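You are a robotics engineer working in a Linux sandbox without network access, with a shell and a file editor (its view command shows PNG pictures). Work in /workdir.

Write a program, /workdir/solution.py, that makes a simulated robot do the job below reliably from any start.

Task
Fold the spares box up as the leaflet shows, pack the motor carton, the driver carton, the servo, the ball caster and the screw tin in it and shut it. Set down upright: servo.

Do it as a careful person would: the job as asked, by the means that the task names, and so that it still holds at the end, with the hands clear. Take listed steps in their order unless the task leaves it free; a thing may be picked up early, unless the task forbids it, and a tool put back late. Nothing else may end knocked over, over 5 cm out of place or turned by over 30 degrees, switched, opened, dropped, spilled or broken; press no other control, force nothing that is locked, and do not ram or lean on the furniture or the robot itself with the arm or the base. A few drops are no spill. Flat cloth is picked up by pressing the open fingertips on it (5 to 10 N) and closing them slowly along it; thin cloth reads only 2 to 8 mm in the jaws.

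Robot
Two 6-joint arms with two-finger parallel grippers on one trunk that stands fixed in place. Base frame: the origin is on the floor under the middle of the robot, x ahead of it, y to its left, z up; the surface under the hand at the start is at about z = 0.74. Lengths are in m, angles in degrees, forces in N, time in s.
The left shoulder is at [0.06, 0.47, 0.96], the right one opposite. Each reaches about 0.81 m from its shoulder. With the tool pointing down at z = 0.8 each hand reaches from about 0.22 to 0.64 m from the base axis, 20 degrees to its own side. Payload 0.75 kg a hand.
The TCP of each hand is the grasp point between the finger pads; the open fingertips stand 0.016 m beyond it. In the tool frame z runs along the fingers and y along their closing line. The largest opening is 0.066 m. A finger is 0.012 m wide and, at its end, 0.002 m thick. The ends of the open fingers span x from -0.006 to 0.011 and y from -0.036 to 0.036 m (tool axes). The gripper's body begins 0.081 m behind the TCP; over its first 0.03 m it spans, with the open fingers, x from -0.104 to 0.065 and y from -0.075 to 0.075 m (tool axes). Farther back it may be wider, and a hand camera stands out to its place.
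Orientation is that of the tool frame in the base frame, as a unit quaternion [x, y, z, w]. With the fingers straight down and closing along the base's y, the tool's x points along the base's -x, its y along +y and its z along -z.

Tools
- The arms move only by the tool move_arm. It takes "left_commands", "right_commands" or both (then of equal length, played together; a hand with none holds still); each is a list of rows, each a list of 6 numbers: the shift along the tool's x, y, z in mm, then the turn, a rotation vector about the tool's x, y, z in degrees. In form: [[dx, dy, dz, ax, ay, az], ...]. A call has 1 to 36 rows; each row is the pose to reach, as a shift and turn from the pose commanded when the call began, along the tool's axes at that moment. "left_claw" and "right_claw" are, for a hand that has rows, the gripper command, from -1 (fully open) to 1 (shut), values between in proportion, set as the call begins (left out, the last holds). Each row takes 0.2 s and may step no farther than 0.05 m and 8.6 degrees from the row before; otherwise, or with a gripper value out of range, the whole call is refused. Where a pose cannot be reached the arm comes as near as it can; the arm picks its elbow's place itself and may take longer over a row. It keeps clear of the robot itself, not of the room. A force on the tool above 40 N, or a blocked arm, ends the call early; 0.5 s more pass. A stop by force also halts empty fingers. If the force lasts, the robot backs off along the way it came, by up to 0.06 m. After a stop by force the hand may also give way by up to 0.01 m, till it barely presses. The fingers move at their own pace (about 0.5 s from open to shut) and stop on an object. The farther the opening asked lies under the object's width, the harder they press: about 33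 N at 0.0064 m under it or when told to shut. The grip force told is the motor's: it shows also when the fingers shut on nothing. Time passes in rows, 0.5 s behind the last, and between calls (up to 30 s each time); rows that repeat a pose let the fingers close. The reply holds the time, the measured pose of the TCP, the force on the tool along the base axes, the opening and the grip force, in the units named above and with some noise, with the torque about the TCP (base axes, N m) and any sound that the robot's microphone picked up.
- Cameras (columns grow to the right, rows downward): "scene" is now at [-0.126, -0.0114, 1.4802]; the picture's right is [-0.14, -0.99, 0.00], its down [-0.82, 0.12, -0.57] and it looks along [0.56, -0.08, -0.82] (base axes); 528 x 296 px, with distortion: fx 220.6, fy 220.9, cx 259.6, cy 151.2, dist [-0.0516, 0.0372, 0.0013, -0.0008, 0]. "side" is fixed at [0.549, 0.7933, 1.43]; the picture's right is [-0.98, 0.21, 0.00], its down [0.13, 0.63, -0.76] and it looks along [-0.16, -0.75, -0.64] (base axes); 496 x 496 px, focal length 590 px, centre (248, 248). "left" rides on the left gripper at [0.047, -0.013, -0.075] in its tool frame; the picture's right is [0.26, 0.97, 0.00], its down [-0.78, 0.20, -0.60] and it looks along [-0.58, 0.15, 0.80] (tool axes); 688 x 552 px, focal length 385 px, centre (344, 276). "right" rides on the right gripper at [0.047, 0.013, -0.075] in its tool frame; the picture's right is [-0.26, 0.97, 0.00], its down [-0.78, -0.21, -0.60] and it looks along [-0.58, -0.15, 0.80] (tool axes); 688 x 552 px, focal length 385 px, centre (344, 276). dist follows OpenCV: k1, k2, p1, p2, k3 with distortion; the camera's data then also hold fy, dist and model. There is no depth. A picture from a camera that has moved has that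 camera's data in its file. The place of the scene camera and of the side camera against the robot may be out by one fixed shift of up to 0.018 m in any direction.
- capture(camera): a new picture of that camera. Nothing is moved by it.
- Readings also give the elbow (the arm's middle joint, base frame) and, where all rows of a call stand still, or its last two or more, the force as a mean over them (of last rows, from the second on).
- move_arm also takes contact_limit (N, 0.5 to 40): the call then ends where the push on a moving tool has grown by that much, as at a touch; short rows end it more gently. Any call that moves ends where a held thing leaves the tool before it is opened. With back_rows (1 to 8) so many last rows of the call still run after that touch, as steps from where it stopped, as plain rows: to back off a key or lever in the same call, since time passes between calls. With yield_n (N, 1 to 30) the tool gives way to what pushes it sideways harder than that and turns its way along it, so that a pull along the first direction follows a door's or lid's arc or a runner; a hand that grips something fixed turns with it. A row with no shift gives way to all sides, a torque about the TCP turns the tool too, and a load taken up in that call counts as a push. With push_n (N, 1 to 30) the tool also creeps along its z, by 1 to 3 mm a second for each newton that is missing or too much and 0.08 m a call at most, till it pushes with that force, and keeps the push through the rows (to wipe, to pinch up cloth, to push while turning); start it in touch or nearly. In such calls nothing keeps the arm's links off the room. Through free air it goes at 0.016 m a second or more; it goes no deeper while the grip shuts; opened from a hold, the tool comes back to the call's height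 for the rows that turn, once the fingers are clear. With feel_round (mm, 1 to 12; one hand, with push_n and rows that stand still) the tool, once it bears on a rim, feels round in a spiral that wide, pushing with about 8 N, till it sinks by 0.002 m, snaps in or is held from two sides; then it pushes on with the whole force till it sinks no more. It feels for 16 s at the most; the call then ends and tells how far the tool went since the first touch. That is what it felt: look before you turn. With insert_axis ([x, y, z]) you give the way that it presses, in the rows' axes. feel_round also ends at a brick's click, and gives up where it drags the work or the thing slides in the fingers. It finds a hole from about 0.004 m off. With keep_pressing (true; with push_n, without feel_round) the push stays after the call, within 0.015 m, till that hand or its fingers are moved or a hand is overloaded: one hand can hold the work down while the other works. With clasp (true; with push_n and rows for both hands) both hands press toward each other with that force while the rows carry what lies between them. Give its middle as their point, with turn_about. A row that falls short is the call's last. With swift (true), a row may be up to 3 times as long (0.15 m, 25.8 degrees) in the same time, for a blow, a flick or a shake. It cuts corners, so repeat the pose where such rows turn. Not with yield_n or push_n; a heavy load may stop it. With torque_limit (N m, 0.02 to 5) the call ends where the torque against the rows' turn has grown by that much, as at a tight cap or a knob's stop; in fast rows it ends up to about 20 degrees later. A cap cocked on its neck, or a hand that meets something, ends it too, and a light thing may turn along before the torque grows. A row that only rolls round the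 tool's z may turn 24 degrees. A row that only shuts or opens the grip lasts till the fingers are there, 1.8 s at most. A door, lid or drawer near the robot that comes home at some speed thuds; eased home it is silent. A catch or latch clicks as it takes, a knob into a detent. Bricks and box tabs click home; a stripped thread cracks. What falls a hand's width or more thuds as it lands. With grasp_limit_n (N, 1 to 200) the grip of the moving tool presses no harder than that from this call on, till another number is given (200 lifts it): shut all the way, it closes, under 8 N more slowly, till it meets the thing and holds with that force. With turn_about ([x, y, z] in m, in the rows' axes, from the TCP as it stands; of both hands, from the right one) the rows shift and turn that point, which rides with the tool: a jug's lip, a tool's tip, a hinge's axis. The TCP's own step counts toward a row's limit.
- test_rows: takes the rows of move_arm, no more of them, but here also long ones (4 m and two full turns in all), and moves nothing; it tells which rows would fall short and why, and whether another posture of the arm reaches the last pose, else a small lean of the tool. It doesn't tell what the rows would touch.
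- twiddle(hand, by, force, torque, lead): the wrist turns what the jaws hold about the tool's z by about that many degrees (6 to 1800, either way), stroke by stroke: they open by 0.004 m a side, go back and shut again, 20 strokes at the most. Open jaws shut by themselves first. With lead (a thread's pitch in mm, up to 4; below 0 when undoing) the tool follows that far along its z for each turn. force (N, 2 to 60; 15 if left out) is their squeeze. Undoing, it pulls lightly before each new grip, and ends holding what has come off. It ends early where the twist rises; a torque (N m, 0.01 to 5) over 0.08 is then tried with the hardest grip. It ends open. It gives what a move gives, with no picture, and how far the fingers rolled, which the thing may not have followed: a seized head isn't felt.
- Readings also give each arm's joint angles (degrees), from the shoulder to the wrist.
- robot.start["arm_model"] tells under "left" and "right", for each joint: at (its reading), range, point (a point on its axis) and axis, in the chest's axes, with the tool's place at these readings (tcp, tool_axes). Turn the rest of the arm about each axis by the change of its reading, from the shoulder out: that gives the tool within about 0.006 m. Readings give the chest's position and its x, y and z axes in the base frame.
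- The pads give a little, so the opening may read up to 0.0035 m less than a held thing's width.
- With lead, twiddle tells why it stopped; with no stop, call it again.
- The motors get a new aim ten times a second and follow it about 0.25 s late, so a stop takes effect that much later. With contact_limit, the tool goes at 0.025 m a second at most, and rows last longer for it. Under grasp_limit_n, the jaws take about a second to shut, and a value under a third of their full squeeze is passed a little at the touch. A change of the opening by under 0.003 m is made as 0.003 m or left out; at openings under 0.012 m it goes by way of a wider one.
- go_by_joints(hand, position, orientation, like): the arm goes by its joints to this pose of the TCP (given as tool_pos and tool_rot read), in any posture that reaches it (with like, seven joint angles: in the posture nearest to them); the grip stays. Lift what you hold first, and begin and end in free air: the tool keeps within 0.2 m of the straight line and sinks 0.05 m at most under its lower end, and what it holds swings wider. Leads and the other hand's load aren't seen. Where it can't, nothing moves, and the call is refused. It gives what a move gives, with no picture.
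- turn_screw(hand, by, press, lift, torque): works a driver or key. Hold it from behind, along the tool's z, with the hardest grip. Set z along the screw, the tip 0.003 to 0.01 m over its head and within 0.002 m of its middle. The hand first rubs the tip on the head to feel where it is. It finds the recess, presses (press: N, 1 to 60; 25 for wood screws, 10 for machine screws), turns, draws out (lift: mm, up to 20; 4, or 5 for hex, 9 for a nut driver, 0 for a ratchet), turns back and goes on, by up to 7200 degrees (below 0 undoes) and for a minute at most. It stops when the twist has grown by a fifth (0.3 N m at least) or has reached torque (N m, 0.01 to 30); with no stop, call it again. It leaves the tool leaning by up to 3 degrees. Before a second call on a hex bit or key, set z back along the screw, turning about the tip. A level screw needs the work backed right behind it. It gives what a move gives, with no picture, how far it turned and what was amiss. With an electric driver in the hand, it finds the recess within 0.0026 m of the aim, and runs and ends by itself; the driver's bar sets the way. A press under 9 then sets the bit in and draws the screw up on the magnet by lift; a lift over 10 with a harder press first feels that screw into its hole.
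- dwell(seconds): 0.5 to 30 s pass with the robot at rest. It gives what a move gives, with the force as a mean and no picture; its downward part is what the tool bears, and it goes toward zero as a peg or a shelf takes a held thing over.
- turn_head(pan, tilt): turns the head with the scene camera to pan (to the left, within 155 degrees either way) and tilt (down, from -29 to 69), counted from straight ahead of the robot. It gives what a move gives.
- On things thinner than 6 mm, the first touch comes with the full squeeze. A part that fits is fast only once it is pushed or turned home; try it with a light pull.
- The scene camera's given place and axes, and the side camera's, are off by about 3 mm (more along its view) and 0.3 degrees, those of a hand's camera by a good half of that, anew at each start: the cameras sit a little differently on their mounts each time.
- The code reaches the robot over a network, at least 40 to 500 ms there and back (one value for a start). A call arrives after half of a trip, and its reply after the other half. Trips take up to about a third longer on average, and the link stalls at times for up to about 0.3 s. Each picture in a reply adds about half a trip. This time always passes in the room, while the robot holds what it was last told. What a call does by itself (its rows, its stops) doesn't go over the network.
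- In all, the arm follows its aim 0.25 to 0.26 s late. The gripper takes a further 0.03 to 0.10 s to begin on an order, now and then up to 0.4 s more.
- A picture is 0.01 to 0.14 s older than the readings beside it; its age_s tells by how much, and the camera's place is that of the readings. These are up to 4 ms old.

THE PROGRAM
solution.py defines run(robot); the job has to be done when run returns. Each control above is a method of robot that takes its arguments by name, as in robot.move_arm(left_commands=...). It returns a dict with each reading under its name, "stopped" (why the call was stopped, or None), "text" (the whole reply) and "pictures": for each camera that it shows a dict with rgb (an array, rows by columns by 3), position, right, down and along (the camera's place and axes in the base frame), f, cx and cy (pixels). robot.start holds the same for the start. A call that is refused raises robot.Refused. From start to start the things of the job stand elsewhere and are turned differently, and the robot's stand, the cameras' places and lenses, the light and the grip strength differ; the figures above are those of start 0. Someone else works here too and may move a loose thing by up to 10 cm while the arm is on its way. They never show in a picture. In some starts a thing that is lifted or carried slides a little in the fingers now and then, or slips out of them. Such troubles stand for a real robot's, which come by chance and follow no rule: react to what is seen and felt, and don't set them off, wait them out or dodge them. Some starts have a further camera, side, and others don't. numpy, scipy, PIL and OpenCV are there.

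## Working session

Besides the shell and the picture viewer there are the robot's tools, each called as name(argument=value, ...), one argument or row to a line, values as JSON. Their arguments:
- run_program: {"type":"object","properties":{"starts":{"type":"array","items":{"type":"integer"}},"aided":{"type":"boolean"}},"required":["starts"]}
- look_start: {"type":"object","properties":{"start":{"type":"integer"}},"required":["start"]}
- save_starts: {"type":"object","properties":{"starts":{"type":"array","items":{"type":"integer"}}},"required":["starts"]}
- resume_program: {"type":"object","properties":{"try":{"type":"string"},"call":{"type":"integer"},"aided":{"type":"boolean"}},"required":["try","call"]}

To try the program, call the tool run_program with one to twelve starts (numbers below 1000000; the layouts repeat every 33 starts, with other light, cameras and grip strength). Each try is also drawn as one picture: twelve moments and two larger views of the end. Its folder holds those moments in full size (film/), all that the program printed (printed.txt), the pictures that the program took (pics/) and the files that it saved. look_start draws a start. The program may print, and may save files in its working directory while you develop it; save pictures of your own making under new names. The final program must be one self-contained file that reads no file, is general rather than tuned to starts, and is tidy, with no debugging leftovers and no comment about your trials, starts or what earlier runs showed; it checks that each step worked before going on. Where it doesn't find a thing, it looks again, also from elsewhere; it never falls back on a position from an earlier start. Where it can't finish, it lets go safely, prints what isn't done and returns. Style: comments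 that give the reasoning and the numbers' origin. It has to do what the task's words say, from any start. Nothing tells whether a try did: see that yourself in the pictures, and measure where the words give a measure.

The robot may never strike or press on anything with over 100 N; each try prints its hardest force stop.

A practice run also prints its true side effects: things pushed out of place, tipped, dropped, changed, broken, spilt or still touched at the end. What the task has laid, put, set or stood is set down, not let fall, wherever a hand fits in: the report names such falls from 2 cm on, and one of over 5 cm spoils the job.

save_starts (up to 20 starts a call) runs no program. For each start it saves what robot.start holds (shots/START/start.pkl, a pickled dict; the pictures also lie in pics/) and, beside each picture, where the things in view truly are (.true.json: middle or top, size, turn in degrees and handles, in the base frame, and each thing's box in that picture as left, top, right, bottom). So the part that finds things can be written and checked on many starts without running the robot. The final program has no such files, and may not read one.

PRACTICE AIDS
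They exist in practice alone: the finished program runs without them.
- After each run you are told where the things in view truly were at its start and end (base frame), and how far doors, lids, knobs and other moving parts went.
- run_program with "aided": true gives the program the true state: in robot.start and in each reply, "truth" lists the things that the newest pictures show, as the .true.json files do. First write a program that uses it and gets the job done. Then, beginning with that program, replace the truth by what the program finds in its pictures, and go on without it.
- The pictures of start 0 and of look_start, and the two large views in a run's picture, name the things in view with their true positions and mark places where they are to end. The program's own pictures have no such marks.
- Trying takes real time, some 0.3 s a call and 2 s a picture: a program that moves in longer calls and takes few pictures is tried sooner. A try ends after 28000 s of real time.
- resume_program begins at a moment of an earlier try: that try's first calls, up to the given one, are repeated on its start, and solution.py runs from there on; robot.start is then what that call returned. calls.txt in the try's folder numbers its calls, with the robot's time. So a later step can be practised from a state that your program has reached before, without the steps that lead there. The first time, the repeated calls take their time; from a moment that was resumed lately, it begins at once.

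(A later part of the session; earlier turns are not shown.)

View /workdir/runs/081_start1065/film.png

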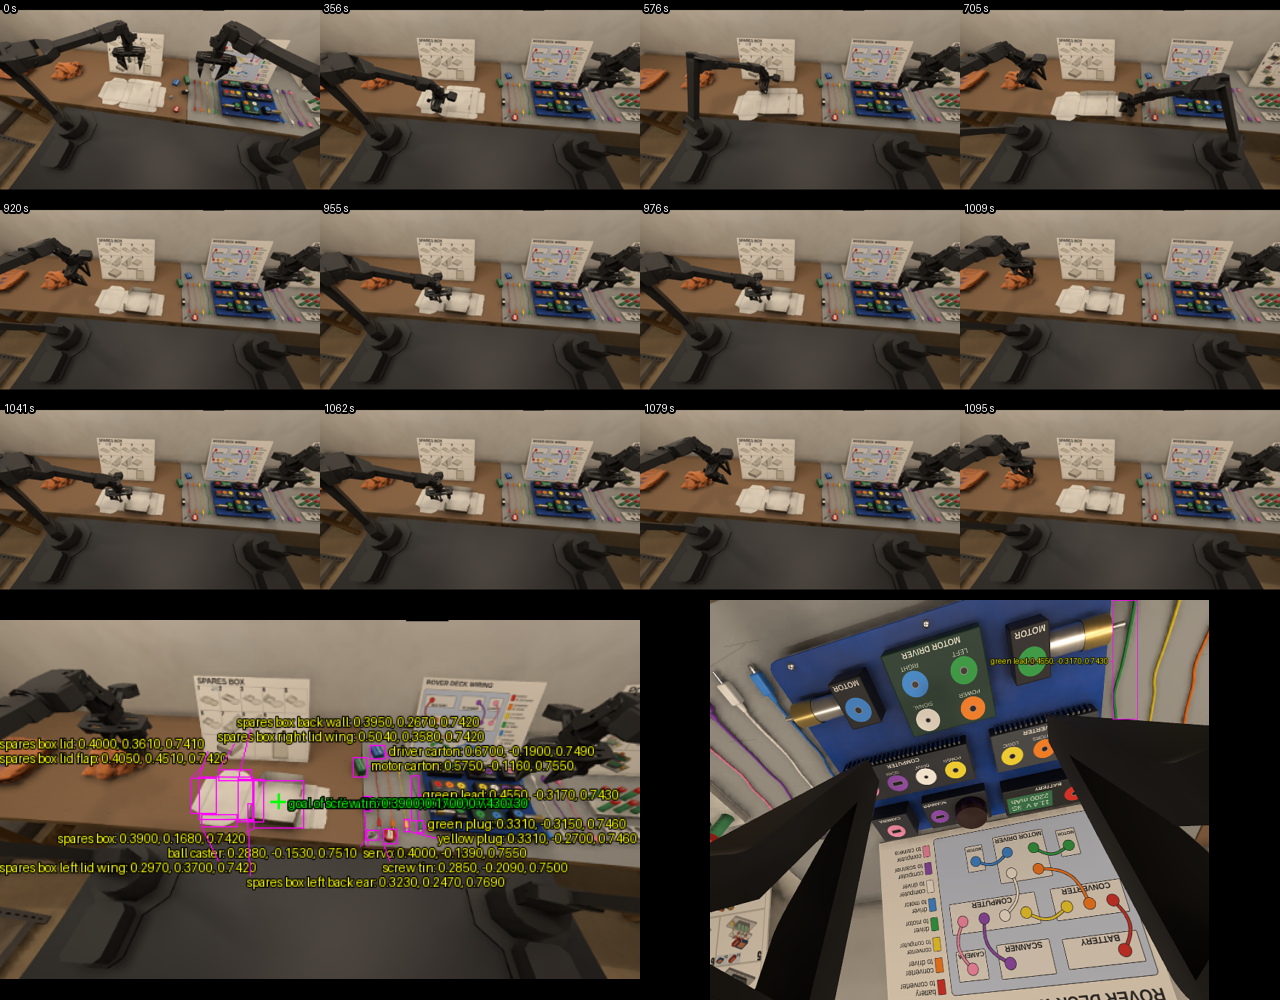

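```bash
cd /workdir; cat src/h_job.py
```

```text
# ---------------------------------------------------------------- the job

# Where the box lies for each step so that both arms can do it: x, y and turn, and how far its
# middle has to be from the table's near edge, for the table to bear what is pressed down.
PLACES = {("side", NEAR): (0.392, 0.16, 0, 0.135), ("side", FAR): (0.373, 0.17, 4, 0.1),
          ("ears", NEAR): (0.385, 0.17, -5, 0.1), ("ears", FAR): (0.352, 0.18, 4, 0.095),
          "front": (0.39, 0.08, 0, 0.105), "back": (0.38, 0.06, 0, 0.1), "flap": (0.38, 0.06, -6, 0.1),
          ("wing", NEAR): (0.38, 0.06, -20, 0.1), ("wing", FAR): (0.38, 0.06, 6, 0.1),
          "pack": (0.36, 0.0, 0, 0.075)}
# The front wall's creases: where they may lie, where they spring back to if the wall is let go
# unlocked, and where all the tray's creases are held once it is locked.
FRONT_RANGES = {"front": (0, 94), "rim": (0, 98), "inner": (0, 110)}
SPRUNG = {"front": 40, "rim": 56, "inner": 48}
TRAY = {"front": 90, "rim": 82, "inner": 97, **{n: 89 for s in (NEAR, FAR) for n in (("side", s), ("ear", s, FRONT))}}


class Job(Packer):
    """The steps in the leaflet's order, each looked at and repeated till it has worked."""

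    def __init__(self, robot):
        super().__init__(robot)
        self.firm = set()       # the creases that have been given their last, firm touch
        self.aside = 0.0        # how far the box has been slid aside from the place for packing

    def place(self, step):
        """Where the box lies for that step on this table."""
        x, y, yaw, inset = PLACES[step]
        out = max(0, self.edge + inset - x)
        # Farther out, the left arm only reaches round the ears if they are more before its shoulder.
        return x + out, y + 1.4 * out * (step[0] == "ears"), yaw

    def look(self, ranges, **how):
        """Once the tabs are in their slots, the tray's creases cannot move any more."""
        if self.locked:
            self.angles.update(TRAY)
        super().look({n: r for n, r in ranges.items() if not (self.locked and n in TRAY)}, **how)

    def saw(self, *creases, **how):
        """Look at creases that were worked on, each given as (name, expected, lowest, highest)."""
        self.angles.update({c[0]: c[1] for c in creases})
        self.look({c[0]: c[2:] for c in creases}, **how)

    def swept(self, places):
        """How much the box would run into on its way through these poses."""
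        things = ~self.plain & (GRID[..., 0] > self.edge + 0.015) | (self.ground > 0)
        shapes = [P for B in line(self.box, places, 0.02, 4 * DEG) for P in faces(B, self.angles)[::2]]
        return np.sum(things * grid_cover(shapes))

    def way_to(self, place):
        """Poses for dragging the blank. Under the fingertips it turns by only about 0.6 radians
        per metre that it slides, so it is led to and fro where the way is too short."""
        x, y, yaw = place
        start, left = self.box[:2, 3], wrap(yaw * DEG - rotvec(self.box)[2])
        ways = []
        for aside, stroke, count in product((0, -0.025), (0, 0.04, 0.08, 0.12), (1, 2, 3)):
            stops = np.array([start, (min(start[0], x) + aside, start[1]),
                              *[(x + aside, y + stroke), (x + aside, y)] * count, (x, y)])
            run = np.cumsum(np.linalg.norm(np.diff(stops, axis=0), axis=1))
            way = [on_table(*p, yaw - a) for p, a in zip(stops[1:], left * (1 - run / (run[-1] + 1e-9)) / DEG)]
            ways.append((self.swept(way) + 5 * max(abs(left) - 0.6 * run[-1], 0) / DEG + 20 * run[-1], way))
        return min(ways, key=lambda w: w[0])[1]

    def bring(self, place, slack=1):
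        """Slide the empty box to the place where the arms can do the next step.

        They have 8 mm, 12 mm and 3.5 degrees to spare, or `slack` times that; less is asked each time.
        """
        for ease in (1, 1, 1.3, 1.6, 2, 2.5):
            off = inv(on_table(*place)) @ self.box
            if np.all(abs(np.r_[off[:2, 3], rotvec(off)[2]]) < max(slack, ease) * np.array([0.008, 0.012, 3.5 * DEG])):
                return
            if not self.haul(place):
                self.drag(self.way_to(place))
            self.saw()
        raise GiveUp("the box does not slide to the place of work")

    # Each step below returns True if its aim is reached. If not, it does one piece of work
    # towards it and looks at the result.

    def clear_table(self):
        """Put the things aside that stand where the blank is folded."""
        self.find_all(THINGS)
        # The caster goes first, to get a spot on the brown table, where it shows best.
        todo = sorted(filter(self.in_the_way, self.things), key=lambda n: n != "ball caster")
        if todo:
            self.map_table()
        for name in todo:
            if not self.inspect(name, self.things[name]) or not self.in_the_way(name) or self.park(name):
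                break
        return not todo

    def raise_side(self, s):
        """First an ear comes up, then the wall by that ear; from 35 degrees on the jaws can take the wall."""
        side, ear, place = ("side", s), ("ear", s, REAR), self.place(("side", s))
        angle, bent = self.angles[side], self.angles[ear]
        if side in self.firm and angle > 70:
            return True
        if angle > 35:
            self.bring(place, 4)
            self.crease_side(s, place)
            self.firm.add(side)
            self.saw((side, 78, angle - 8, 96), (ear, bent, 0, 44), far=s == FAR)
        elif bent < 12 and angle < 12:
            self.bring(place)
            self.raise_ear(s)
            self.saw((ear, 20, 0, 36), far=s == FAR)
        else:
            self.bring(place, 2)
            self.saw((side, self.tip_side(s), angle - 4, 84), (ear, bent, 0, 44), far=s == FAR)

    def tuck_ears(self, s):
        """The right hand pins the flat front wall down, on its other side, while the left turns both ears."""
        todo = [e for e in (REAR, FRONT) if ("ear", s, e) not in self.firm]
        if not todo:
            return True
        self.bring(self.place(("ears", s)))
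        along = lean(20, -42) if s == NEAR else lean(0, -40)
        closing = turn(along, 30 * DEG * (s == NEAR)) @ np.cross(Z, along)
        self.pin("right", (72, -162) if s == NEAR else (-55, -158), along, closing)
        worked = []
        for e in todo:
            # A turned ear hardly shows, so only the jaws can tell that it has come along.
            ear = "ear", s, e
            if self.crease_ear(s, e):
                self.firm.add(ear)
            worked.append((ear, 80, 66, 96) if ear in self.firm else (ear, 35, 0, 96))
            self.angles[ear] = worked[-1][1]
        self.away("right")
        self.saw(*worked, (("side", s), 78, 60, 96))

    def fold_front(self):
        """Tip the front wall up, roll it over the ears, squeeze it thin and click its tabs in."""
        if self.locked:
            return True
        if self.angles["front"] < 9:
            self.bring(self.place(("ears", NEAR)))
            self.tip_front()
            self.saw(("front", 19, 0, 44))
            return False
        self.bring(self.place("front"))
        try:
            if self.angles["front"] < 80:
                self.hold_side(self.place("front"))
                self.roll_front()
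                self.angles.update(SPRUNG)
                squeezed = self.squeeze_front()
            else:
                squeezed = self.take_front("right", -20, 10)
            if squeezed:
                self.lock_tabs()
        finally:
            self.leave_front()
        self.grip("left", 0.024)
        self.look(FRONT_RANGES)

    def raise_back(self):
        """The lid has to stand off the table for the hand to get at its wings and its flap."""
        if self.angles["back"] + 0.75 * self.angles["lid"] > 29:
            return True
        self.bring(self.place("back"), 3)
        self.tip_back(self.place("back"))
        self.angles.update({("ear", s, REAR): 84 for s in (NEAR, FAR)})
        self.saw(("back", 37, 0, 64), ("lid", 0, -8, 24))

    def slide(self, place):
        """Slide the tray by its front wall; the right hand keeps hold of it."""
        self.away("left")
        self.take_front("right")
        self.carry("right", place)

    def let_go(self):
        self.grip("right", 0.03)
        self.away("right")

    def fold_wing(self, s):
        """A wing that stands at less than 76 degrees would land on the side wall."""
        if self.angles["wing", s] > 76:
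            return True
        self.slide(self.place(("wing", s)))
        held = self.crease_wing(s)
        self.let_go()
        self.saw((("wing", s), 87, 64 * held, 112))

    def fold_flap(self):
        if self.angles["flap"] > 40:
            return True
        self.slide(self.place("flap"))
        self.crease_flap()
        self.let_go()
        self.saw(("back", self.angles["back"], 10, 64))

    def pack(self):
        """See what is inside and what is still outside, and put in the next thing."""
        place = np.add(self.place("pack"), (0, self.aside, 0))
        gap, turned = apart(self.box, on_table(*place))
        if gap > 0.015 or turned > 6 * DEG:
            self.slide(place)
            self.let_go()
            self.saw()
            return False
        self.map_table()
        self.check_box(250)     # the shadows of what is packed look brown, too
        inside = self.view_of(apply(self.box, [0, 0, 0.01]), 0.27)
        todo = [name for name in THINGS if name not in self.packed or not self.look_inside(name, inside)]
        if "servo" not in todo and self.toppled("servo"):
            self.packed.remove("servo")
            self.stow("servo")
            return False
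        missing = self.find_all(todo)
        # What the jaws had till its place may just be hard to see there, unless it shows outside.
        self.packed -= set(todo) - set(missing)
        if self.packed == set(THINGS):
            return True
        lost = [name for name in missing if name not in self.packed]
        # What has slipped into the box is taken again and set down properly, before anything lands on it.
        for name in lost if self.aside else []:
            if self.look_inside(name, inside):
                if not self.stow(name) and not self.toppled(name):
                    self.packed.add(name)
                return False
        for name in todo if self.aside or not lost else []:
            if name not in missing and (not self.inspect(name, self.things[name]) or self.stow(name)):
                return False
        # What is not to be found or taken may have fallen against the front wall, so the box gives way.
        self.aside = 0.04
        self.saw()

    def covered(self):
        """Whether the lid hides the green carton from the head. The box's outline alone could deceive,
        since the outside of a raised lid lies in shade and is as brown as the table."""
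        return locate(self.view("scene"), THINGS["motor carton"], self.slot(), 0.12, self.seam, 0.003)[0] < 0.2

    def close(self):
        """Lower the lid, tuck its flap in and press it home; then see that it stays down by itself."""
        covered = self.covered()
        if covered:
            self.angles["flap"] = 90
            self.saw(("back", 90, 70, 94), ("lid", 90, 50, 94))
            if "lid" in self.firm and self.angles["back"] + self.angles["lid"] > 168:
                return True
            self.come("right", self.on_lid(90), OPEN)
        else:
            self.angles["flap"] = 62
            if self.angles["lid"] > 25:
                # Without its flap tucked in, the lid has sprung back to some 47 degrees at either crease.
                self.saw(("back", 47, 34, 64), ("lid", 47, 30, 64))
            else:
                self.saw(("back", self.angles["back"], 10, 64))
            self.slide(self.place("pack"))
            self.lower_lid()
            self.tuck_flap()
        self.firm.discard("lid")
        self.angles.update(back=90, lid=90, flap=90)
        home = self.press_home()
        if not covered:
            self.follow("left", [shifted(self.arms["left"].now, self.box[:3, :3] @ (0, 0.02, 0.02))])
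        self.away("left")
        if home:
            self.seat_rim()
            self.firm.add("lid")
        self.away("right")
        if not home:        # the wings let it creep open again
            self.soak(30)

    def steps(self):
        """What is to be done, the step that does it, and the creases that it works on."""
        for s, name in ((NEAR, "near"), (FAR, "far")):
            creases = {("side", s): (0, 96), ("ear", s, REAR): (0, 44)}
            yield f"raise the {name} side wall", partial(self.raise_side, s), creases
        for s, name in ((FAR, "far"), (NEAR, "near")):
            creases = {("ear", s, e): (0, 96) for e in (FRONT, REAR)}
            yield f"turn the {name} ears in", partial(self.tuck_ears, s), creases
        yield "roll the front wall over and lock it", self.fold_front, FRONT_RANGES
        yield "crease the back wall", self.raise_back, {"back": (0, 64), "lid": (-8, 24)}
        for s, name in ((NEAR, "near"), (FAR, "far")):
            yield f"crease the lid's {name} wing", partial(self.fold_wing, s), {("wing", s): (0, 112)}
        yield "crease the lid's flap", self.fold_flap, {"back": (0, 64), "lid": (-8, 24)}
        yield "pack the five things", self.pack, {}
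        yield "shut the lid", self.close, None

    def withdraw(self):
        """Let go, without dropping a load from a height, and take both hands away."""
        arm = self.arms["right"]
        if self.load and arm.width > self.shapes[self.load].width - 0.005:
            self.put_down()
        self.load = None
        for hand in HANDS:
            self.grip(hand, min(self.arms[hand].width + 0.02, OPEN), grasp_limit_n=FULL)
        for hand in HANDS:
            self.away(hand)

    def insist(self, step, doubts, tries):
        """Repeat a step till it has worked. After a mishap, let go and look at the `doubts` first;
        with None for them, the step looks by itself."""
        upset = False
        for _ in range(tries):
            try:
                if upset:
                    self.withdraw()
                    for close in (False, True) if doubts is not None else ():
                        self.look(doubts, close=close)
                    upset = False
                if step():
                    return
            except Upset as mishap:
                print("beginning the step anew:", mishap)
                self.note("UPSET %s" % mishap)
                upset = True
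        raise GiveUp("the step keeps going wrong")

    def do(self, step, doubts):
        """Someone may have put a thing in the way, so the table is looked over before each fold."""
        if step not in (self.pack, self.close):
            self.insist(self.clear_table, {}, 14)
        self.insist(step, doubts, 30 if step == self.pack else 8)


def run(robot):
    """Do the steps in turn. If one cannot be done, say what is left, and let go in any case."""
    job = Job(robot)
    todo = list(job.steps())
    try:
        job.calibrate()
        while todo:
            job.do(*todo[0][1:])
            todo.pop(0)
    except (GiveUp, Upset, robot.Refused) as reason:
        print(f"Giving up: {reason}. Not done:", "; ".join(step[0] for step in todo))
    try:
        job.withdraw()
    except (Upset, robot.Refused) as reason:
        print("The hands could not be taken clear:", reason)
```

```bash
cd /workdir; cat src/f_fold.py | head -420
```

```text
# ---------------------------------------------------------------- folding

# The points below are the blank's own (see blank), moved by the few millimetres that a fingertip
# needs. Only the pads' flat faces stick to card, so panels are clamped and turned where possible.
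SOAK = 20               # s: a crease that is held bent so long stays some 8 degrees farther over


def lean(du=0.0, dv=0.0):
    """Direction of the fingers when the hand leans over towards +u and +v (degrees)."""
    return -unit([np.tan(du * DEG), np.tan(dv * DEG), 1])


def rest(bent):
    """Angle to which a crease springs back after it was bent that far (measured on this card)."""
    return 0.55 * bent - 4


def fingertip(side, width):
    """End of one finger's pad in the tool frame."""
    return TIP + (0, side * width / 2, 0)


class Folder(Watcher):
    """The moves that turn the blank into a box. self.box is its pose, self.angles its creases."""

    def at(self, p, along, closing, tip=TIP):
        """Tool pose that puts `tip` on the point p (mm); all directions in the box frame."""
        R = self.box[:3, :3] @ tool_axes(along, closing)
        return pose(R, apply(self.box, np.divide(p, 1000)) - R @ tip)

    def where(self, hand, tip=TIP):
        """Where that point of the hand is in the box frame (mm)."""
        return apply(inv(self.box) @ self.arms[hand].now, tip) * 1000

    def spot(self, panel, point):
        """Where a point of the flat blank is now."""
        return apply(fold(self.angles)[panel], point)

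    def come(self, hand, T, width, way=UP, check=True):
        """Cross over above everything, see that the box is still there, and come straight to T.

        There is no need to `check` while the other hand holds the box.
        """
        self.rise(hand)
        self.travel(hand, self.above(T, way, 0.04))
        if check:
            self.check_box()
        self.follow(hand, [T], width=width, free=True, grasp_limit_n=FULL)
        if check:
            self.check_box()

    def pin(self, hand, point, along, closing):
        """Hold the card down on the table with the shut fingers."""
        self.come(hand, self.at([*point, 14], along, closing), 0)
        self.follow(hand, [self.at([*point, 6], along, closing)], push=-UP * 8)

    def carry(self, hand, place):
        """Slide the box, which that hand holds, to a place (x, y, turn)."""
        goal = on_table(*place)
        T = goal @ inv(self.box) @ self.arms[hand].goal
        self.follow(hand, [T], step=0.02)
        self.settle(hand, T)
        self.box = goal

    def roll(self, hand, crease, axis, angle, count, step=0.004, push=None):
        """Turn the hand, from its last aim and in `count` stages, about a crease that lies on the table."""
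        T, point = self.arms[hand].goal, apply(self.box, np.r_[crease, CARD / 2] / 1000)
        poses = [about(T, point, self.box[:3, :3] @ axis, a) for a in np.linspace(0, angle, count + 1)[1:]]
        self.follow(hand, poses, step=step, push=push, onward=True)

    def soak(self, seconds=SOAK):
        self.take(self.robot.dwell(seconds=seconds))

    def drag(self, places):
        """Press the open fingertips on the flat blank's middle and lead it through these poses."""
        hand, arm, push = "left", self.arms["left"], -UP * 7
        out = apply(self.box, [0, 0.035, 0]) - arm.shoulder
        out = self.box[:3, :3].T @ unit(out * (1, 1, 0))
        middle = [0, 35 if self.angles["side", FAR] < 45 else 15, CARD]
        for back in (0, 15, 30, 45):
            T = self.at(middle, np.tan(back * DEG) * out - Z, np.cross(Z, out))
            poses = [B @ inv(self.box) @ T for B in places]
            if all(self.reaches(hand, shifted(P, UP * 0.04)) for P in [T, *poses]):
                break
        self.come(hand, shifted(T, UP * 0.01), OPEN)
        self.follow(hand, [T], step=0.004, push=push)
        self.follow(hand, poses, step=0.015, push=push, hold=2, onward=True)
        short = (poses[-1] - arm.now)[:3, 3] * (1, 1, 0)        # the table's friction holds it back
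        self.follow(hand, [shifted(poses[-1], np.clip(short, -0.015, 0.015))], push=push, onward=True)
        self.box = places[-1]

    def haul(self, place):
        """Take a standing side wall between the pads, which squares the box to them, and slide it.

        False if no wall stands yet, or no hand reaches it.
        """
        goal = on_table(*place)
        for hand, s, tilt in product(HANDS, (FAR, NEAR), (0, 30, 55)):
            wall = fold({("side", s): max(self.angles["side", s], 78)})["side", s]
            side = self.arms[hand].side
            T = self.at(apply(wall, [112 * s, 20 * side, CARD / 2]),
                        -s * wall[:3, 0] - np.tan(tilt * DEG) * side * V, side * -s * wall[:3, 2])
            if self.angles["side", s] > 65 and all(self.reaches(hand, B @ inv(self.box) @ shifted(T, UP * z))
                                                   for B in (self.box, goal) for z in (0, 0.06)):
                self.come(hand, T, 0.05)
                self.grip(hand, 0, rows=4)
                self.carry(hand, place)
                self.grip(hand, 0.024)
                return True
        return False

    # -------- side walls and ears

    def raise_ear(self, s):
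        """Bend the rear ear up from flat, so that there is something to take hold of.

        One finger holds the side wall down, the other presses on the ear's edge, and the hand rolls
        about the first. At 8 N the pad takes the edge along to 44 degrees without buckling the card.
        """
        hand, arm, side = "left", self.arms["left"], -s
        slant = 2.8 / 62.7      # the outer finger reaches down beside the card
        T = self.at([115.5 * s, 65.5, CARD], -Z - slant * V, side * V, fingertip(-side, OPEN))
        self.come(hand, shifted(T, UP * 0.011), OPEN)
        self.settle(hand, shifted(T, UP * 0.007))
        self.follow(hand, [T], step=0.004, push=-UP * 4)
        self.grip(hand, 0, rows=6, grasp_limit_n=5)
        self.note("shut %s %s" % (self.where(hand, fingertip(-side, arm.width)).round(1), self.where(hand, fingertip(side, arm.width)).round(1)))
        self.follow(hand, [T], step=0.004, push=-UP * 14)
        self.grip(hand, 0, grasp_limit_n=8)
        pivot = apply(arm.now, fingertip(-side, arm.width))
        turns = [about(arm.now, pivot, self.box[:3, 0], a) for a in np.r_[np.arange(1, 8), np.linspace(8, 44, 8)]]
        self.follow(hand, turns, step=0.004, push=-UP * 14)
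        self.note("pinched", hand)
        self.follow(hand, [shifted(arm.now, UP * 0.004)], hold=0)
        self.follow(hand, [shifted(arm.now, UP * 0.008)], width=OPEN, grasp_limit_n=FULL)
        self.rise(hand)

    def tip_side(self, s):
        """Take the raised rear ear by its edges and tip the side wall up with it. Returns where it should rest."""
        hand, arm, start = "left", self.arms["left"], self.angles["side", s]
        middle = self.spot(("ear", s, REAR), [115.5 * s, 98.5, CARD / 2])
        T = self.at([*middle[:2], 4.5], -Z, U)
        self.come(hand, shifted(T, UP * 0.011), 0.058)
        self.settle(hand, T)
        # A wall that is already partly up may stand up between the closing jaws. They stop
        # short of clamping it, which would swing the whole blank round by the ear's angle.
        self.grip(hand, 0.013, rows=4)
        self.note("ear grip", hand)
        start, roll = (start, 54) if arm.width > 0.025 else (70, 40)     # until the hand's body nears the table
        self.roll(hand, (91.5 * s, 0), -s * V, roll, 9, push=-UP * 3)
        self.soak(SOAK if start > 10 else 1)
        self.note("tipped", hand)
        # It is led back to where it rests; all the way if the wall has got between the jaws.
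        back = min(0.45 * (start + roll) + 3, roll) if arm.width > 0.02 else roll
        self.roll(hand, (91.5 * s, 0), s * V, back, 4, step=0.008)
        self.grip(hand, 0.056)
        self.follow(hand, [shifted(arm.now, -arm.now[:3, 2] * 0.06)])
        return rest(start + roll)

    def crease_side(self, s, place):
        """Close the jaws on the side wall, which stands it up, and lay it over 47 degrees beyond that."""
        hand = "left"
        edge = self.spot(("side", s), [137.5 * s, 0, 0])[0]
        middle = s * max(91.5, abs(edge) + 7 - 33)      # the outer finger comes down 7 mm beside its edge
        T = self.at([middle, 0, CARD], -Z, U)
        self.come(hand, shifted(T, UP * 0.011), OPEN)
        self.follow(hand, [T], step=0.004, push=-UP * 3)
        self.grip(hand, 0, rows=5)
        self.note("clamped", hand)
        self.carry(hand, place)
        self.roll(hand, (middle, 0), -s * V, 47, 9, push=-UP * 5)
        self.note("over", hand)
        self.soak(30)
        self.roll(hand, (middle, 0), s * V, 50, 7, step=0.008)
        self.grip(hand, 0.04)
        self.rise(hand)

    def hold_ear(self, s, e, side, angle):
        """Tool pose with that ear between the pads; the wrist has the ear's whole turn before it."""
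        frame = fold({("side", s): side, ("ear", s, e): angle})["ear", s, e]
        return self.at(apply(frame, [117.5 * s, 111.5 * e, CARD / 2]), -s * frame[:3, 0], -e * frame[:3, 2])

    def crease_ear(self, s, e):
        """Clamp the ear of a standing side wall and turn it in with the wrist, to 142 degrees, from
        where it springs back to 80. True if it has stayed between the pads."""
        hand, side, start = "left", max(self.angles["side", s], 78), self.angles["ear", s, e]
        self.come(hand, self.hold_ear(s, e, side, start), 0.05, check=False)
        self.grip(hand, 0, rows=4)
        self.note("ear clamp", hand)
        if self.arms[hand].width < 0.001:
            self.rise(hand)
            return False
        # The wall is stood upright on the way, or the ear's lower edge would run into the floor.
        self.follow(hand, [self.hold_ear(s, e, np.interp(a, [start, start + 40], [side, 87]), a)
                           for a in np.linspace(start, 142, 22)], step=0.008)
        held = self.arms[hand].width > 0.001
        self.soak()
        self.note("ear over", hand)
        self.follow(hand, [self.hold_ear(s, e, np.interp(a, [80, 142], [side, 87]), a)
                           for a in np.linspace(142, 80, 9)], step=0.01)
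        self.grip(hand, 0.024)
        self.rise(hand)
        return held

    # -------- front wall

    def tip_front(self):
        """Hold the box by an ear and tip it over its front edge: the table bends the front wall up."""
        hand, ear = "left", ("ear", NEAR, REAR)
        self.come(hand, self.hold_ear(NEAR, REAR, self.angles["side", NEAR], self.angles[ear]), 0.04)
        self.grip(hand, 0)
        self.follow(hand, [self.hold_ear(NEAR, REAR, 88, 90)], step=0.005)
        self.roll(hand, (0, -76.5), U, 60, 11, step=0.015)
        self.soak()
        self.note("tipped", hand)
        self.roll(hand, (0, -76.5), -U, 60, 11, step=0.02)
        self.grip(hand, 0.024)
        self.rise(hand)

    def hold_side(self, place):
        """Take the near side wall and keep it upright, as a stop for the front wall, and the box down."""
        wall = fold({("side", NEAR): 88.5})["side", NEAR]

        def grasp(out=0):
            return self.at(apply(wall, [-106, 28, CARD / 2 - out]), wall[:3, 0] - 0.5 * V, wall[:3, 2])

        self.come("left", grasp(4), 0.036)
        self.grip("left", 0)
        self.box = on_table(*place)
        self.follow("left", [grasp()], step=0.01)
        self.settle("left", grasp())
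        self.follow("left", [grasp()], push=-UP * 7)

    def roll_front(self):
        """The upper finger turns the inner wall over while the lower one backs the front wall.

        Each stage gives the angles of front wall, rim and inner wall, and the hand's tilt. Of three
        creases in a row, the one with the longest lever gives first, so the front wall leads.
        """
        hand = "right"
        start = [self.angles[n] for n in ("front", "rim", "inner")]

        def upper(angles, tilt, width, reach=35, back=0):
            """The upper fingertip on the inner wall (43.2 mm wide), `reach` mm from its crease."""
            edge = apply(fold(dict(zip(("front", "rim", "inner"), angles)))["inner"], [-20, -171.7, 0])
            slope = max(110 - tilt, sum(angles))
            reach = np.interp(sum(angles), [50, 90], [28, reach])
            tip = edge + (43.2 - reach) * np.array([0, np.cos(slope * DEG), -np.sin(slope * DEG)]) - back * V
            return self.at(tip, lean(0, -tilt), V, fingertip(1, width))

        def ahead(*stages):
            """A wall that has sprung back from an earlier attempt is past the first stages."""
            return [upper(*stage) for stage in stages if sum(stage[0]) > sum(start) + 4]

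        # The jaws open only when the wall is high enough for the lower finger to clear the table.
        if sum(start) < 66:
            self.come(hand, upper(start, 38, 0, back=14), 0, check=False)
            self.follow(hand, [upper(start, 38, 0), *ahead(((35, 7, 6), 38, 0)), upper((50, 11, 9), 38, 0)], step=0.008)
            self.note("third", hand)
            self.follow(hand, [upper((50, 11, 9), 38, 0.044)], hold=2, relax=False, onward=True)
            self.follow(hand, ahead(((58, 15, 12), 38, 0.044), ((65, 20, 15), 38, 0.044)),
                        step=0.008, width=0.044, onward=True)
        else:
            self.come(hand, upper(start, 38, 0.044, back=14), 0.044, check=False)
            self.follow(hand, [upper(start, 38, 0.044)], step=0.008)
        self.note("half", hand)
        push = self.press(hand, ahead(*[(angles, tilt, 0.044) for angles, tilt in (
            ((71, 24, 19), 40), ((77, 28, 23), 42), ((81, 33, 27), 44), ((84, 37, 30), 44), ((86, 42, 36), 34),
            ((87, 48, 42), 25), ((88, 52, 46), 21), ((88, 56, 50), 19))]), self.box[:3, :3] @ (0, 2, -1))
        push = self.press(hand, [upper(angles, 16, 0.034, reach) for angles, reach in (
            ((88, 60, 54), 28), ((88, 66, 60), 30), ((88, 72, 66), 32))], push, width=0.034)
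        self.press(hand, [upper((88, 72, 66), tilt, 0.034, 32) for tilt in (8, 0)], push)

    def squeeze_front(self):
        """Reach down past the inner wall's edge, where the lever is longest, and shut the jaws.

        If they stall, the hand pulls as well. True once the wall is as thin as it should be.
        """
        hand = "right"
        for pull in (0, 6, 12):
            push = self.press(hand, [self.at([-20, -63, z], -Z, V) for z in (18, 12, 7, 5)], (0, 0, -3), width=0.033)
            # The outer pad may stick on the front wall; then the push has to grow till it slides.
            for _ in range(4):
                if self.where(hand)[2] > 6:
                    push = self.press(hand, [self.at([-20, -63, 2], -Z, V)], push)
            self.note("narrow", hand)
            self.follow(hand, [self.at([-20, -73, 5], -Z, V)] * 3, width=0, hold=3,
                        push=self.box[:3, :3] @ (0, -pull, np.clip(push[2], -10, -5)), firm=False, onward=True)
            self.note("squeezed", hand)
            if self.arms[hand].width < FRONT_WALL:
                return True
        return False

    def lock_tabs(self):
        """The squeezed wall has its tabs over the slots. Rolling the hand inwards shears it: the
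        inner pad takes the inner half down, and the tabs click in at about 10 degrees."""
        hand = "right"
        # The arm is nearly stretched, so the wrist stays where it is and the box slides instead.
        poses = [self.at([-20, -73 - WRIST * 1000 * a * DEG, 10], lean(0, a), V) for a in range(0, 17, 4)]
        if self.where(hand)[2] < 7:     # on the floor, the inner finger could not sink
            self.grip(hand, 0.013)
            self.follow(hand, poses[:1])
            self.grip(hand, 0)
        self.grip("left", 0.024)
        self.away("left")
        for _ in range(3):
            self.grip(hand, 0, grasp_limit_n=FULL)
            self.follow(hand, poses, step=0.008, hold=2, push=-UP * 4, firm=False, onward=True)
            self.note("slid", hand)
            self.grip(hand, 0, grasp_limit_n=5)     # on the way back the pads have to slide
            self.follow(hand, poses[::-1], step=0.015, push=-UP * 2, firm=False, onward=True)
            if self.locked:
                break

    def leave_front(self):
        """A wall that springs open between the pads would be lifted along, so they open wide."""
        self.follow("right", [self.arms["right"].now], width=OPEN, hold=4, grasp_limit_n=FULL)
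        self.away("right")

    @property
    def locked(self):
        """Each of the front wall's two tabs clicks as it goes into its slot."""
        return self.clicks >= 2

    def take_front(self, hand, u=0, height=22):
        """Clamp the standing front wall from above. True if it is as thin as it should be."""
        self.come(hand, self.at([u, -73, height], -Z, V), 0.03)
        self.grip(hand, 0)
        return 2 * CARD / 1000 < self.arms[hand].width < FRONT_WALL

    # -------- the lid's creases

    def tip_back(self, place):
        """Tip the empty tray over its rear edge, so that the table bends the back wall up."""
        hand = "left"
        self.take_front(hand)
        self.carry(hand, place)
        self.roll(hand, (0, 76.5), -U, 88, 15, step=0.02)
        self.soak()
        self.note("tipped", hand)
        self.roll(hand, (0, 76.5), U, 88, 15, step=0.025)
        self.grip(hand, 0.04)
        self.rise(hand)

    def hold_wing(self, s, angle, off=0.0):
        """Tool pose with that wing between the pads, or `off` it; 25 degrees askew, to clear the lid."""
        frame = fold({**self.angles, ("wing", s): angle})["wing", s]
        along = -frame[:3, :3] @ (np.cos(25 * DEG) * V + np.sin(25 * DEG) * s * U)
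        return self.at(apply(frame, [114 * s, 230, CARD / 2]) - off * along, along, s * frame[:3, 2])

    def crease_wing(self, s):
        """Clamp the wing from the lid's free end and turn it in to 150 degrees, so that it rests at 87
        and will pass inside the side wall. True if it has stayed between the pads."""
        hand, start = "left", max(self.angles["wing", s], 15 * s)
        T = self.hold_wing(s, start)
        self.come(hand, T, 0.056, way=-T[:3, 2], check=False)
        self.grip(hand, 0)
        self.note("wing clamp", hand)
        self.follow(hand, [self.hold_wing(s, a) for a in np.linspace(start, 150, 24)], step=0.008)
        self.note("wing over", hand)
        held = self.arms[hand].width > 0.001
        self.soak()
        self.follow(hand, [self.hold_wing(s, a) for a in np.linspace(150, 88, 10)], step=0.01)
        self.grip(hand, 0.024)
        self.follow(hand, [self.hold_wing(s, 88, 70)])
        return held

    def hold_flap(self, back, angle, off=0.0):
        frame = fold({"back": back, "flap": angle})["flap"]
        return self.at(apply(frame, [0, 285 + off, CARD / 2]), -frame[:3, 1], -frame[:3, 2])

    def crease_flap(self):
        """Clamp the flap from its free edge and turn it over the lid, but only so far that it rests at
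        62 degrees: the lid has no catch, and is held shut by the flap's spring against the front wall."""
        hand, back = "left", self.angles["back"] + 0.75 * self.angles["lid"]
        T = self.hold_flap(back, 10)
        self.come(hand, T, 0.056, way=-T[:3, 2], check=False)
        self.grip(hand, 0)
        self.note("flap clamp", hand)
        if self.arms[hand].width < 0.001:
            raise Upset("the flap is not between the fingers")
        self.follow(hand, [self.hold_flap(back, a) for a in np.linspace(10, 106, 24)], step=0.02)
        self.note("flap over", hand)
        # Folded over the lid, the flap hardly shows against it; the jaws tell that it has come along.
        self.angles["flap"] = 62 if self.arms[hand].width > 0.001 else 20
        self.soak()
        self.follow(hand, [self.hold_flap(back, a) for a in np.linspace(106, 62, 8)], step=0.02)
        self.grip(hand, 0.024)
        self.follow(hand, [self.hold_flap(back, 62, 60)])

    # -------- shutting the lid

    def behind_lid(self, back, lid, off=0.0):
        """The shut fingers against the lid's outside, or `off` it."""
        frame = fold({"back": back, "lid": lid})["lid"]
        pitch = np.interp(back + lid, [35, 100], [5, 35]) * DEG
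        reach = np.interp(back + lid, [50, 100], [232, 205])
        return self.at(apply(frame, [0, reach, -off]), [0, -np.cos(pitch), -np.sin(pitch)], -Z)

    def span(self, point, lid, way, width):
        """One fingertip on a point, and the other on the lid, that `way` along it from there."""
        frame = fold({"back": 90, "lid": lid})["lid"]
        _, v, z = apply(inv(frame), point)
        closing = way * unit(point - apply(frame, [0, v + way * np.sqrt((1000 * width) ** 2 - z ** 2), 0]))
        return self.at(point, np.cross(closing, U), closing, fingertip(way, width))

    def over_hinge(self, lid, off=0.0):
        return self.span(np.array([0, 78.5 + off, 36]), lid, 1, 0.06)

    def over_flap(self, lid, flap):
        return self.span(apply(fold({"back": 90, "lid": lid, "flap": flap})["flap"], [0, 286, 0]), lid, -1, 0.047)

    def before_front(self, off=0.0, height=24):
        return self.at([0, -78.5 - off, height], lean(0, -45), -U)

    def on_lid(self, height):
        return self.at([0, -22, height], lean(0, -5), V, fingertip(1, OPEN))
```

```bash
cd /workdir; cat src/b_arm.py
```

```text
# ---------------------------------------------------------------- the arms

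JOINTS = [0, 1, 3, 4, 5, 6]             # the third joint of the readings is a dummy
TIP = np.array([0.005, 0.0, 0.016])     # end of the shut fingers in the tool frame
OPEN = 0.066                            # the jaws' largest opening
WRIST = 0.2                             # from the TCP back to where the three wrist axes meet
FULL = 200                              # this grasp limit lifts the limit


class Arm:
    """Kinematics of one arm, the errors of its readings and the friction of its joints."""

    # Spread of the error terms before anything is seen: joint zeros (6), shift (3) and
    # tilt (2) of the base, sag of shoulder and elbow per N m (2), scale of the waist (1),
    # and the seat of the hand camera (6). They follow the task's "millimetres and degrees".
    SPREAD = np.r_[np.array([1.2, 1.5, 1.5, 3, 3, 3]) * DEG, [0.004] * 3, [0.5 * DEG] * 2,
                   [0.06 * DEG] * 2, 0.006, [0.0016] * 3, [0.2 * DEG] * 3]

    # N m per radian of each joint, measured from how far the tool gives under a load.
    STIFF = np.array([120.0, 265, 227, 25, 60, 20])

    def __init__(self, start, hand):
        self.hand = hand
        self.side = 1 if hand == "left" else -1
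        model, chest = start["arm_model"][hand], np.array(start["chest position"])
        self.q0 = np.radians(model["at"])[JOINTS]
        self.points = np.array(model["point"])[JOINTS] + chest
        self.axes = unit(np.array(model["axis"])[JOINTS])
        self.limits = np.radians(model["range"])[JOINTS]
        self.home = pose(Rot.from_matrix(np.array(model["tool_axes"]).T).as_matrix(),
                         model["tcp"] + chest)
        self.shoulder = self.points[1]
        # The camera's seat on the gripper, as the task describes it.
        self.mount = pose(Rot.from_euler("ZXZ", [-90 - 14.83 * self.side, 36.65, 180],
                                         degrees=True).as_matrix(),
                          (0.0474, -0.0126 * self.side, -0.0753))
        self.errors = np.zeros(len(self.SPREAD))
        self.q = self.q0.copy()
        self.command = self.home.copy()     # pose that the motors were last told
        self.goal = None                    # true pose last aimed at
        self.aim = None                     # its joints, and which way and how far each turned last
        self.width = start[hand + "_width"]
        # Command less reading while a joint turns up or down; refined from every free move.
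        self.lag_up = np.radians([0.18, -0.12, 0.06, 0.35, 0.3, 0.15])
        self.lag_down = np.radians([-0.22, -2.45, -0.8, -0.25, -0.35, -0.3])

    def chain(self, q):
        """Nominal tool pose, and each joint's point and axis."""
        R, t = np.eye(3), np.zeros(3)
        points, axes = np.empty((6, 3)), np.empty((6, 3))
        for j in range(6):
            p = self.points[j]
            points[j], axes[j] = R @ p + t, R @ self.axes[j]
            r = turn(self.axes[j], q[j] - self.q0[j])
            t = t + R @ (p - r @ p)
            R = R @ r
        return pose(R, t) @ self.home, points, axes

    def weight(self, q):
        """Rough torque of the arm's own weight (0.7, 0.75 and 1.9 kg) on shoulder and elbow, in N m."""
        _, points, _ = self.chain(q)
        radial = unit(points[4] - points[1] - UP * (points[4] - points[1])[2])
        r = (points - points[1]) @ radial
        elbow = 9.81 * (0.7 * (r[3] - r[2]) + 0.75 * (r[5] - r[2]))
        return np.array([elbow + 9.81 * 1.9 * r[2], elbow])

    def actual(self, q, errors=None):
        """True tool pose at the joint readings q."""
        e = self.errors if errors is None else errors
        bent = q + e[:6]
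        # The errors that vary are counted from a posture in the middle of the work.
        bent[0] += e[13] * (q[0] - 0.9)
        bent[1:3] += e[11:13] * (self.weight(q) - (7.0, 3.0))
        base = twist(np.r_[0, 0, 0, e[9:11], 0])
        base[:3, 3] = e[6:9] + self.shoulder - base[:3, :3] @ self.shoulder
        return base @ self.chain(bent)[0]

    def camera(self, q, errors=None):
        """True pose of the hand's camera at the joint readings q."""
        e = self.errors if errors is None else errors
        return self.actual(q, e) @ self.mount @ twist(e[14:20])

    def nominal_joints(self, T, q):
        """Damped Newton steps to the joints at which the nominal tool is at T."""
        for _ in range(40):
            C, points, axes = self.chain(q)
            miss = np.r_[T[:3, 3] - C[:3, 3], 0.2 * rotvec(T[:3, :3] @ C[:3, :3].T)]
            if miss @ miss < 1e-9:
                break
            J = np.vstack([np.cross(axes, C[:3, 3] - points).T, 0.2 * axes.T])
            step = np.linalg.solve(J.T @ J + 2e-5 * np.eye(6), J.T @ miss)
            q = np.clip(q + step * min(1, 0.4 / max(abs(step).max(), 1e-9)), *self.limits.T)
        return q, np.linalg.norm(miss)

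    def posture(self, T):
        """Joints for T with the elbow up and the wrist bent down: first the wrist's place, then its turn."""
        centre = T[:3, 3] - WRIST * T[:3, 2]
        q = np.r_[self.q0[0], 0.3, 1.1, 0, 0, 0]
        for _ in range(12):
            _, points, axes = self.chain(q)
            J = np.cross(axes[:3], points[4] - points[:3]).T
            step = np.linalg.solve(J.T @ J + 1e-4 * np.eye(3), J.T @ (centre - points[4]))
            q[:3] = np.clip(q[:3] + np.clip(step, -0.5, 0.5), *self.limits[:3].T)
        C, _, axes = self.chain(q)
        F = np.stack([axes[3], axes[4], np.cross(axes[3], axes[4])], 1)
        q[3:] = Rot.from_matrix(F.T @ T[:3, :3] @ C[:3, :3].T @ F).as_euler("XYX")
        q[5] *= np.sign(axes[3] @ axes[5])
        return np.clip(q, *self.limits.T)

    def solve(self, T, q):
        """Joint readings near q at which the tool truly is at T, and the miss left over."""
        for _ in range(6):
            aim = T @ inv(self.actual(q)) @ self.chain(q)[0]
            last, (q, miss) = q, self.nominal_joints(aim, q)
            if abs(q - last).max() < 0.004:
                break
        return q, miss

    def read(self, reply):
        """The pose reading is finer than the joint readings, so it is used to refine them."""
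        h = self.hand
        T = pose(Rot.from_quat(reply[h + "_tool_rot"]).as_matrix(), reply[h + "_tool_pos"])
        q = np.radians(reply[h + "_joint angles"])[JOINTS]
        C, points, axes = self.chain(q)
        w = np.array([1 / 1e-4] * 3 + [1 / 1e-3] * 3)
        J = np.vstack([np.cross(axes, C[:3, 3] - points).T, axes.T]) * w[:, None]
        miss = np.r_[T[:3, 3] - C[:3, 3], rotvec(T[:3, :3] @ C[:3, :3].T)] * w
        self.q = q + np.linalg.solve(J.T @ J + np.eye(6) / 1e-3 ** 2, J.T @ miss)
        self.width = reply[h + "_width"]

    @property
    def now(self):
        """Where the tool truly is."""
        return self.actual(self.q)

    def lags(self, q):
        """Middle and half width of the band of lags in which the joints stick.

        The shoulder sags with the weight on it, and half of its friction grows likewise.
        """
        load = np.ones(6)
        load[1] = self.weight(q)[0] / 7.0
        return (self.lag_up + self.lag_down) / 2 * load, (self.lag_up - self.lag_down) / 4 * (1 + load)

    def commands(self, poses, hold, relax, push=None, firm=True):
        """Motor poses that lead the tool through the true poses in spite of friction.

        A joint starts to turn only when its command leads it by the lag, so the lag is
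        added in the direction in which each joint has to go. With `relax` the command
        then returns to the middle of that band, where the joints do not creep. For a `push`
        (N) the command also leads by as much as the joints give under it, and if the push is
        to be `firm`, the shoulder's friction is overcome as well.
        """
        q = at = self.q
        lead = np.zeros(6)
        moved = np.zeros(6)
        out = []
        for T in poses:
            q, miss = self.solve(T, q)
            if miss > 0.004:
                raise Upset(f"the {self.hand} arm cannot reach {T[:3, 3].round(3)}")
            step = q - at
            go = abs(step) > 0.04 * DEG
            moved = np.where(go, np.where(np.sign(step) == lead, moved, 0) + abs(step), moved)
            lead = np.where(go, np.sign(step), lead)
            at = np.where(go, q, at)
            sag, band = self.lags(q)
            bend = np.zeros(6)
            if push is not None:
                C, points, axes = self.chain(q)
                bend = np.cross(axes, apply(C, TIP) - points) @ push / self.STIFF
                if firm:
                    lead[1] = np.sign(bend[1])
            out.append(self.chain(q + bend + sag + lead * band)[0])
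        self.aim = (q, lead, moved)
        out += [out[-1]] * hold
        if relax:
            out.append(self.chain(q + sag)[0])
        return out

    def learn(self):
        """Refine the lags from where a move through free air has ended."""
        q, lead, moved = self.aim
        miss = np.clip(q - self.q, -0.6 * DEG, 0.6 * DEG)
        gain = np.where(moved > 1.0 * DEG, 0.25, 0.0)
        self.lag_up += gain * miss * (lead > 0)
        self.lag_down += gain * miss * (lead < 0)
        self.lag_down = np.minimum(self.lag_down, self.lag_up)


def line(A, poses, step, angle=7 * DEG):
    """Poses from A through `poses`, no more than `step` apart."""
    out = []
    for B in poses:
        d, a = apart(A, B)
        n = int(max(d / step, a / angle) - 1e-6) + 1
        out += [blend(A, B, (i + 1) / n) for i in range(n)]
        A = B
    return out


class Body:
    """Moves the two arms in terms of true poses."""

    def __init__(self, robot):
        self.robot = robot
        self.arms = {h: Arm(robot.start, h) for h in HANDS}
        self.load = None        # the loose thing that is being carried
        self.clicks = 0         # how many have been heard
        self.take(robot.start)

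    def take(self, reply):
        """Take in the readings and sounds of a reply."""
        self.clicks += sum(t.count("click") for t in reply["text"].splitlines() if t.startswith("heard"))
        for arm in self.arms.values():
            arm.read(reply)
        return reply

    def send(self, hand, commands, width=None, **extra):
        """Play motor poses, in as many calls as it takes. A touch ends them if `extra` asks for that."""
        arm = self.arms[hand]
        if width is not None:
            extra[hand + "_claw"] = float(np.clip(1 - 2 * width / OPEN, -1, 1))
        while commands:
            # A call takes 36 rows, and a row may step 0.05 m and 8.6 degrees.
            rows = line(arm.command, commands, 0.048, 8.3 * DEG)
            rows, commands = rows[:36], rows[36:]
            steps = [inv(arm.command) @ row for row in rows]
            arm.command = rows[-1]
            extra[hand + "_commands"] = [np.r_[E[:3, 3] * 1000, rotvec(E) / DEG].tolist() for E in steps]
            reply = self.take(self.robot.move_arm(**extra))
            why = reply["stopped"] or ("out of reach" in reply["text"] and "a pose is out of reach")
            if why:
                # After a stop the robot aims both hands at where they are.
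                for stopped in self.arms.values():
                    stopped.command = stopped.chain(stopped.q)[0]
                row = re.search(r"stopped in row (\d+)", reply["text"])
                # Card that slides between the pads is reported as lost; the move goes on.
                if "held thing" in why and row and not self.load:
                    commands = rows[int(row[1]) - 1:] + commands
                elif "contact_limit" in extra and "held thing" not in why:
                    return
                else:
                    raise Upset(why)

    def follow(self, hand, poses, step=0.03, width=None, hold=1, relax=True, push=None, firm=True,
               onward=False, free=False, **extra):
        """Lead the hand through true poses, by `step` a row, and `hold` the last for so many rows.

        The jaws go to `width`. The way starts where the hand is, or `onward` from its last aim.
        `free` says that nothing is touched, so that the miss at the end tells of the friction.
        """
        arm = self.arms[hand]
        way = line(arm.goal if onward else arm.now, poses, step)
        arm.goal = poses[-1]
        self.send(hand, arm.commands(way, hold, relax and push is None, push, firm), width, **extra)
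        if free:
            arm.learn()

    def press(self, hand, poses, push, most=20, width=None):
        """Go from pose to pose against a spring. The force that it takes (up to `most`) is found from
        the arm's give, which is far steadier than the force readings, and is returned."""
        arm, push = self.arms[hand], np.array(push, float)
        for T in poses:
            self.follow(hand, [T], step=0.008, width=width, hold=0, push=push, firm=False, onward=True)
            C, points, axes = arm.chain(arm.q)
            J = np.cross(axes, apply(C, TIP) - points)
            push = push + 0.6 * np.linalg.solve(J.T / arm.STIFF @ J, apply(T, TIP) - apply(arm.now, TIP))
            push *= min(1, most / max(np.linalg.norm(push), 1e-6))
            self.note("  press %s %s" % (push.round(), (1000 * (apply(arm.now, TIP) - apply(T, TIP))).round()), hand)
        return push

    def settle(self, hand, T, within=0.001, tries=3):
        """Repeat the aim until the readings put the fingertips on it. True if they were found there."""
        arm = self.arms[hand]
        for _ in range(tries):
            if np.linalg.norm(apply(arm.now, TIP) - apply(T, TIP)) < within:
                return True
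            self.follow(hand, [T])
        return False

    def jump(self, hand, T):
        """Go by the joints through free air; this also fixes what the motors are told."""
        arm = self.arms[hand]
        self.swing(hand, arm.solve(T, arm.posture(T))[0])
        arm.goal = T

    def swing(self, hand, q, depth=3):
        """Go to these joint readings."""
        arm = self.arms[hand]
        C = arm.chain(q + arm.lags(q)[0])[0]
        try:
            self.take(self.robot.go_by_joints(hand=hand, position=C[:3, 3].tolist(),
                                              orientation=Rot.from_matrix(C[:3, :3]).as_quat().tolist(),
                                              like=np.insert(np.degrees(q), 2, 0).tolist()))
        except self.robot.Refused as refusal:
            # A wide swing is refused; its halves stay nearer to their straight lines.
            if not depth:
                raise Upset(f"the {hand} arm finds no way") from refusal
            self.swing(hand, (arm.q + q) / 2, depth - 1)
            self.swing(hand, q, depth - 1)
        else:
            arm.command = C

    def grip(self, hand, width, rows=3, **extra):
        """Move the jaws alone; they need about three rows for their whole way."""
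        self.send(hand, [self.arms[hand].command] * rows, width, **extra)
```

```bash
cd /workdir; wc -l runs/081_start1065/calls.txt; sed -n 480,520p runs/081_start1065/calls.txt | cut -c1-260; ls runs/081_start1065/pics | tail -12; cat v/harness.py | head -120
```

```text
588 runs/081_start1065/calls.txt
480 940.0 s move_arm
481 941.3 s move_arm
482 942.3 s move_arm
483 944.1 s go_by_joints
484 944.4 s capture
485 947.3 s go_by_joints
486 949.0 s move_arm
487 949.2 s capture
488 949.6 s capture
489 954.3 s go_by_joints
490 954.6 s capture
491 956.2 s move_arm
492 956.5 s capture
493 958.1 s move_arm
494 959.9 s move_arm
495 961.5 s move_arm
496 962.8 s move_arm
497 963.8 s move_arm
498 965.6 s go_by_joints
499 965.9 s capture
500 968.8 s go_by_joints
501 970.4 s move_arm
502 970.6 s capture
503 971.0 s capture
504 975.6 s go_by_joints
505 975.9 s capture
506 977.7 s move_arm
507 977.9 s capture
508 979.6 s move_arm
509 981.4 s move_arm
510 983.0 s move_arm
511 984.3 s move_arm
512 985.4 s move_arm
513 987.2 s go_by_joints
514 987.4 s capture
515 990.4 s go_by_joints
516 992.3 s move_arm
517 992.6 s capture
518 993.0 s capture
519 997.6 s go_by_joints
520 997.8 s capture
607_scene.json
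607_scene.png
614_scene.json
614_scene.png
617_left.json
617_left.png
618_scene.json
618_scene.png
620_scene.json
620_scene.png
622_scene.json
622_scene.png
import sys; sys.path.insert(0,'/workdir/v')
from x3 import *
run=runner(whole)
```

save_starts(
  starts=[1065],
)

```text
shots/1065: start.pkl, pics/000_scene.true.json, pics/000_right.true.json, pics/000_left.true.json, pics/000_side.true.json
```

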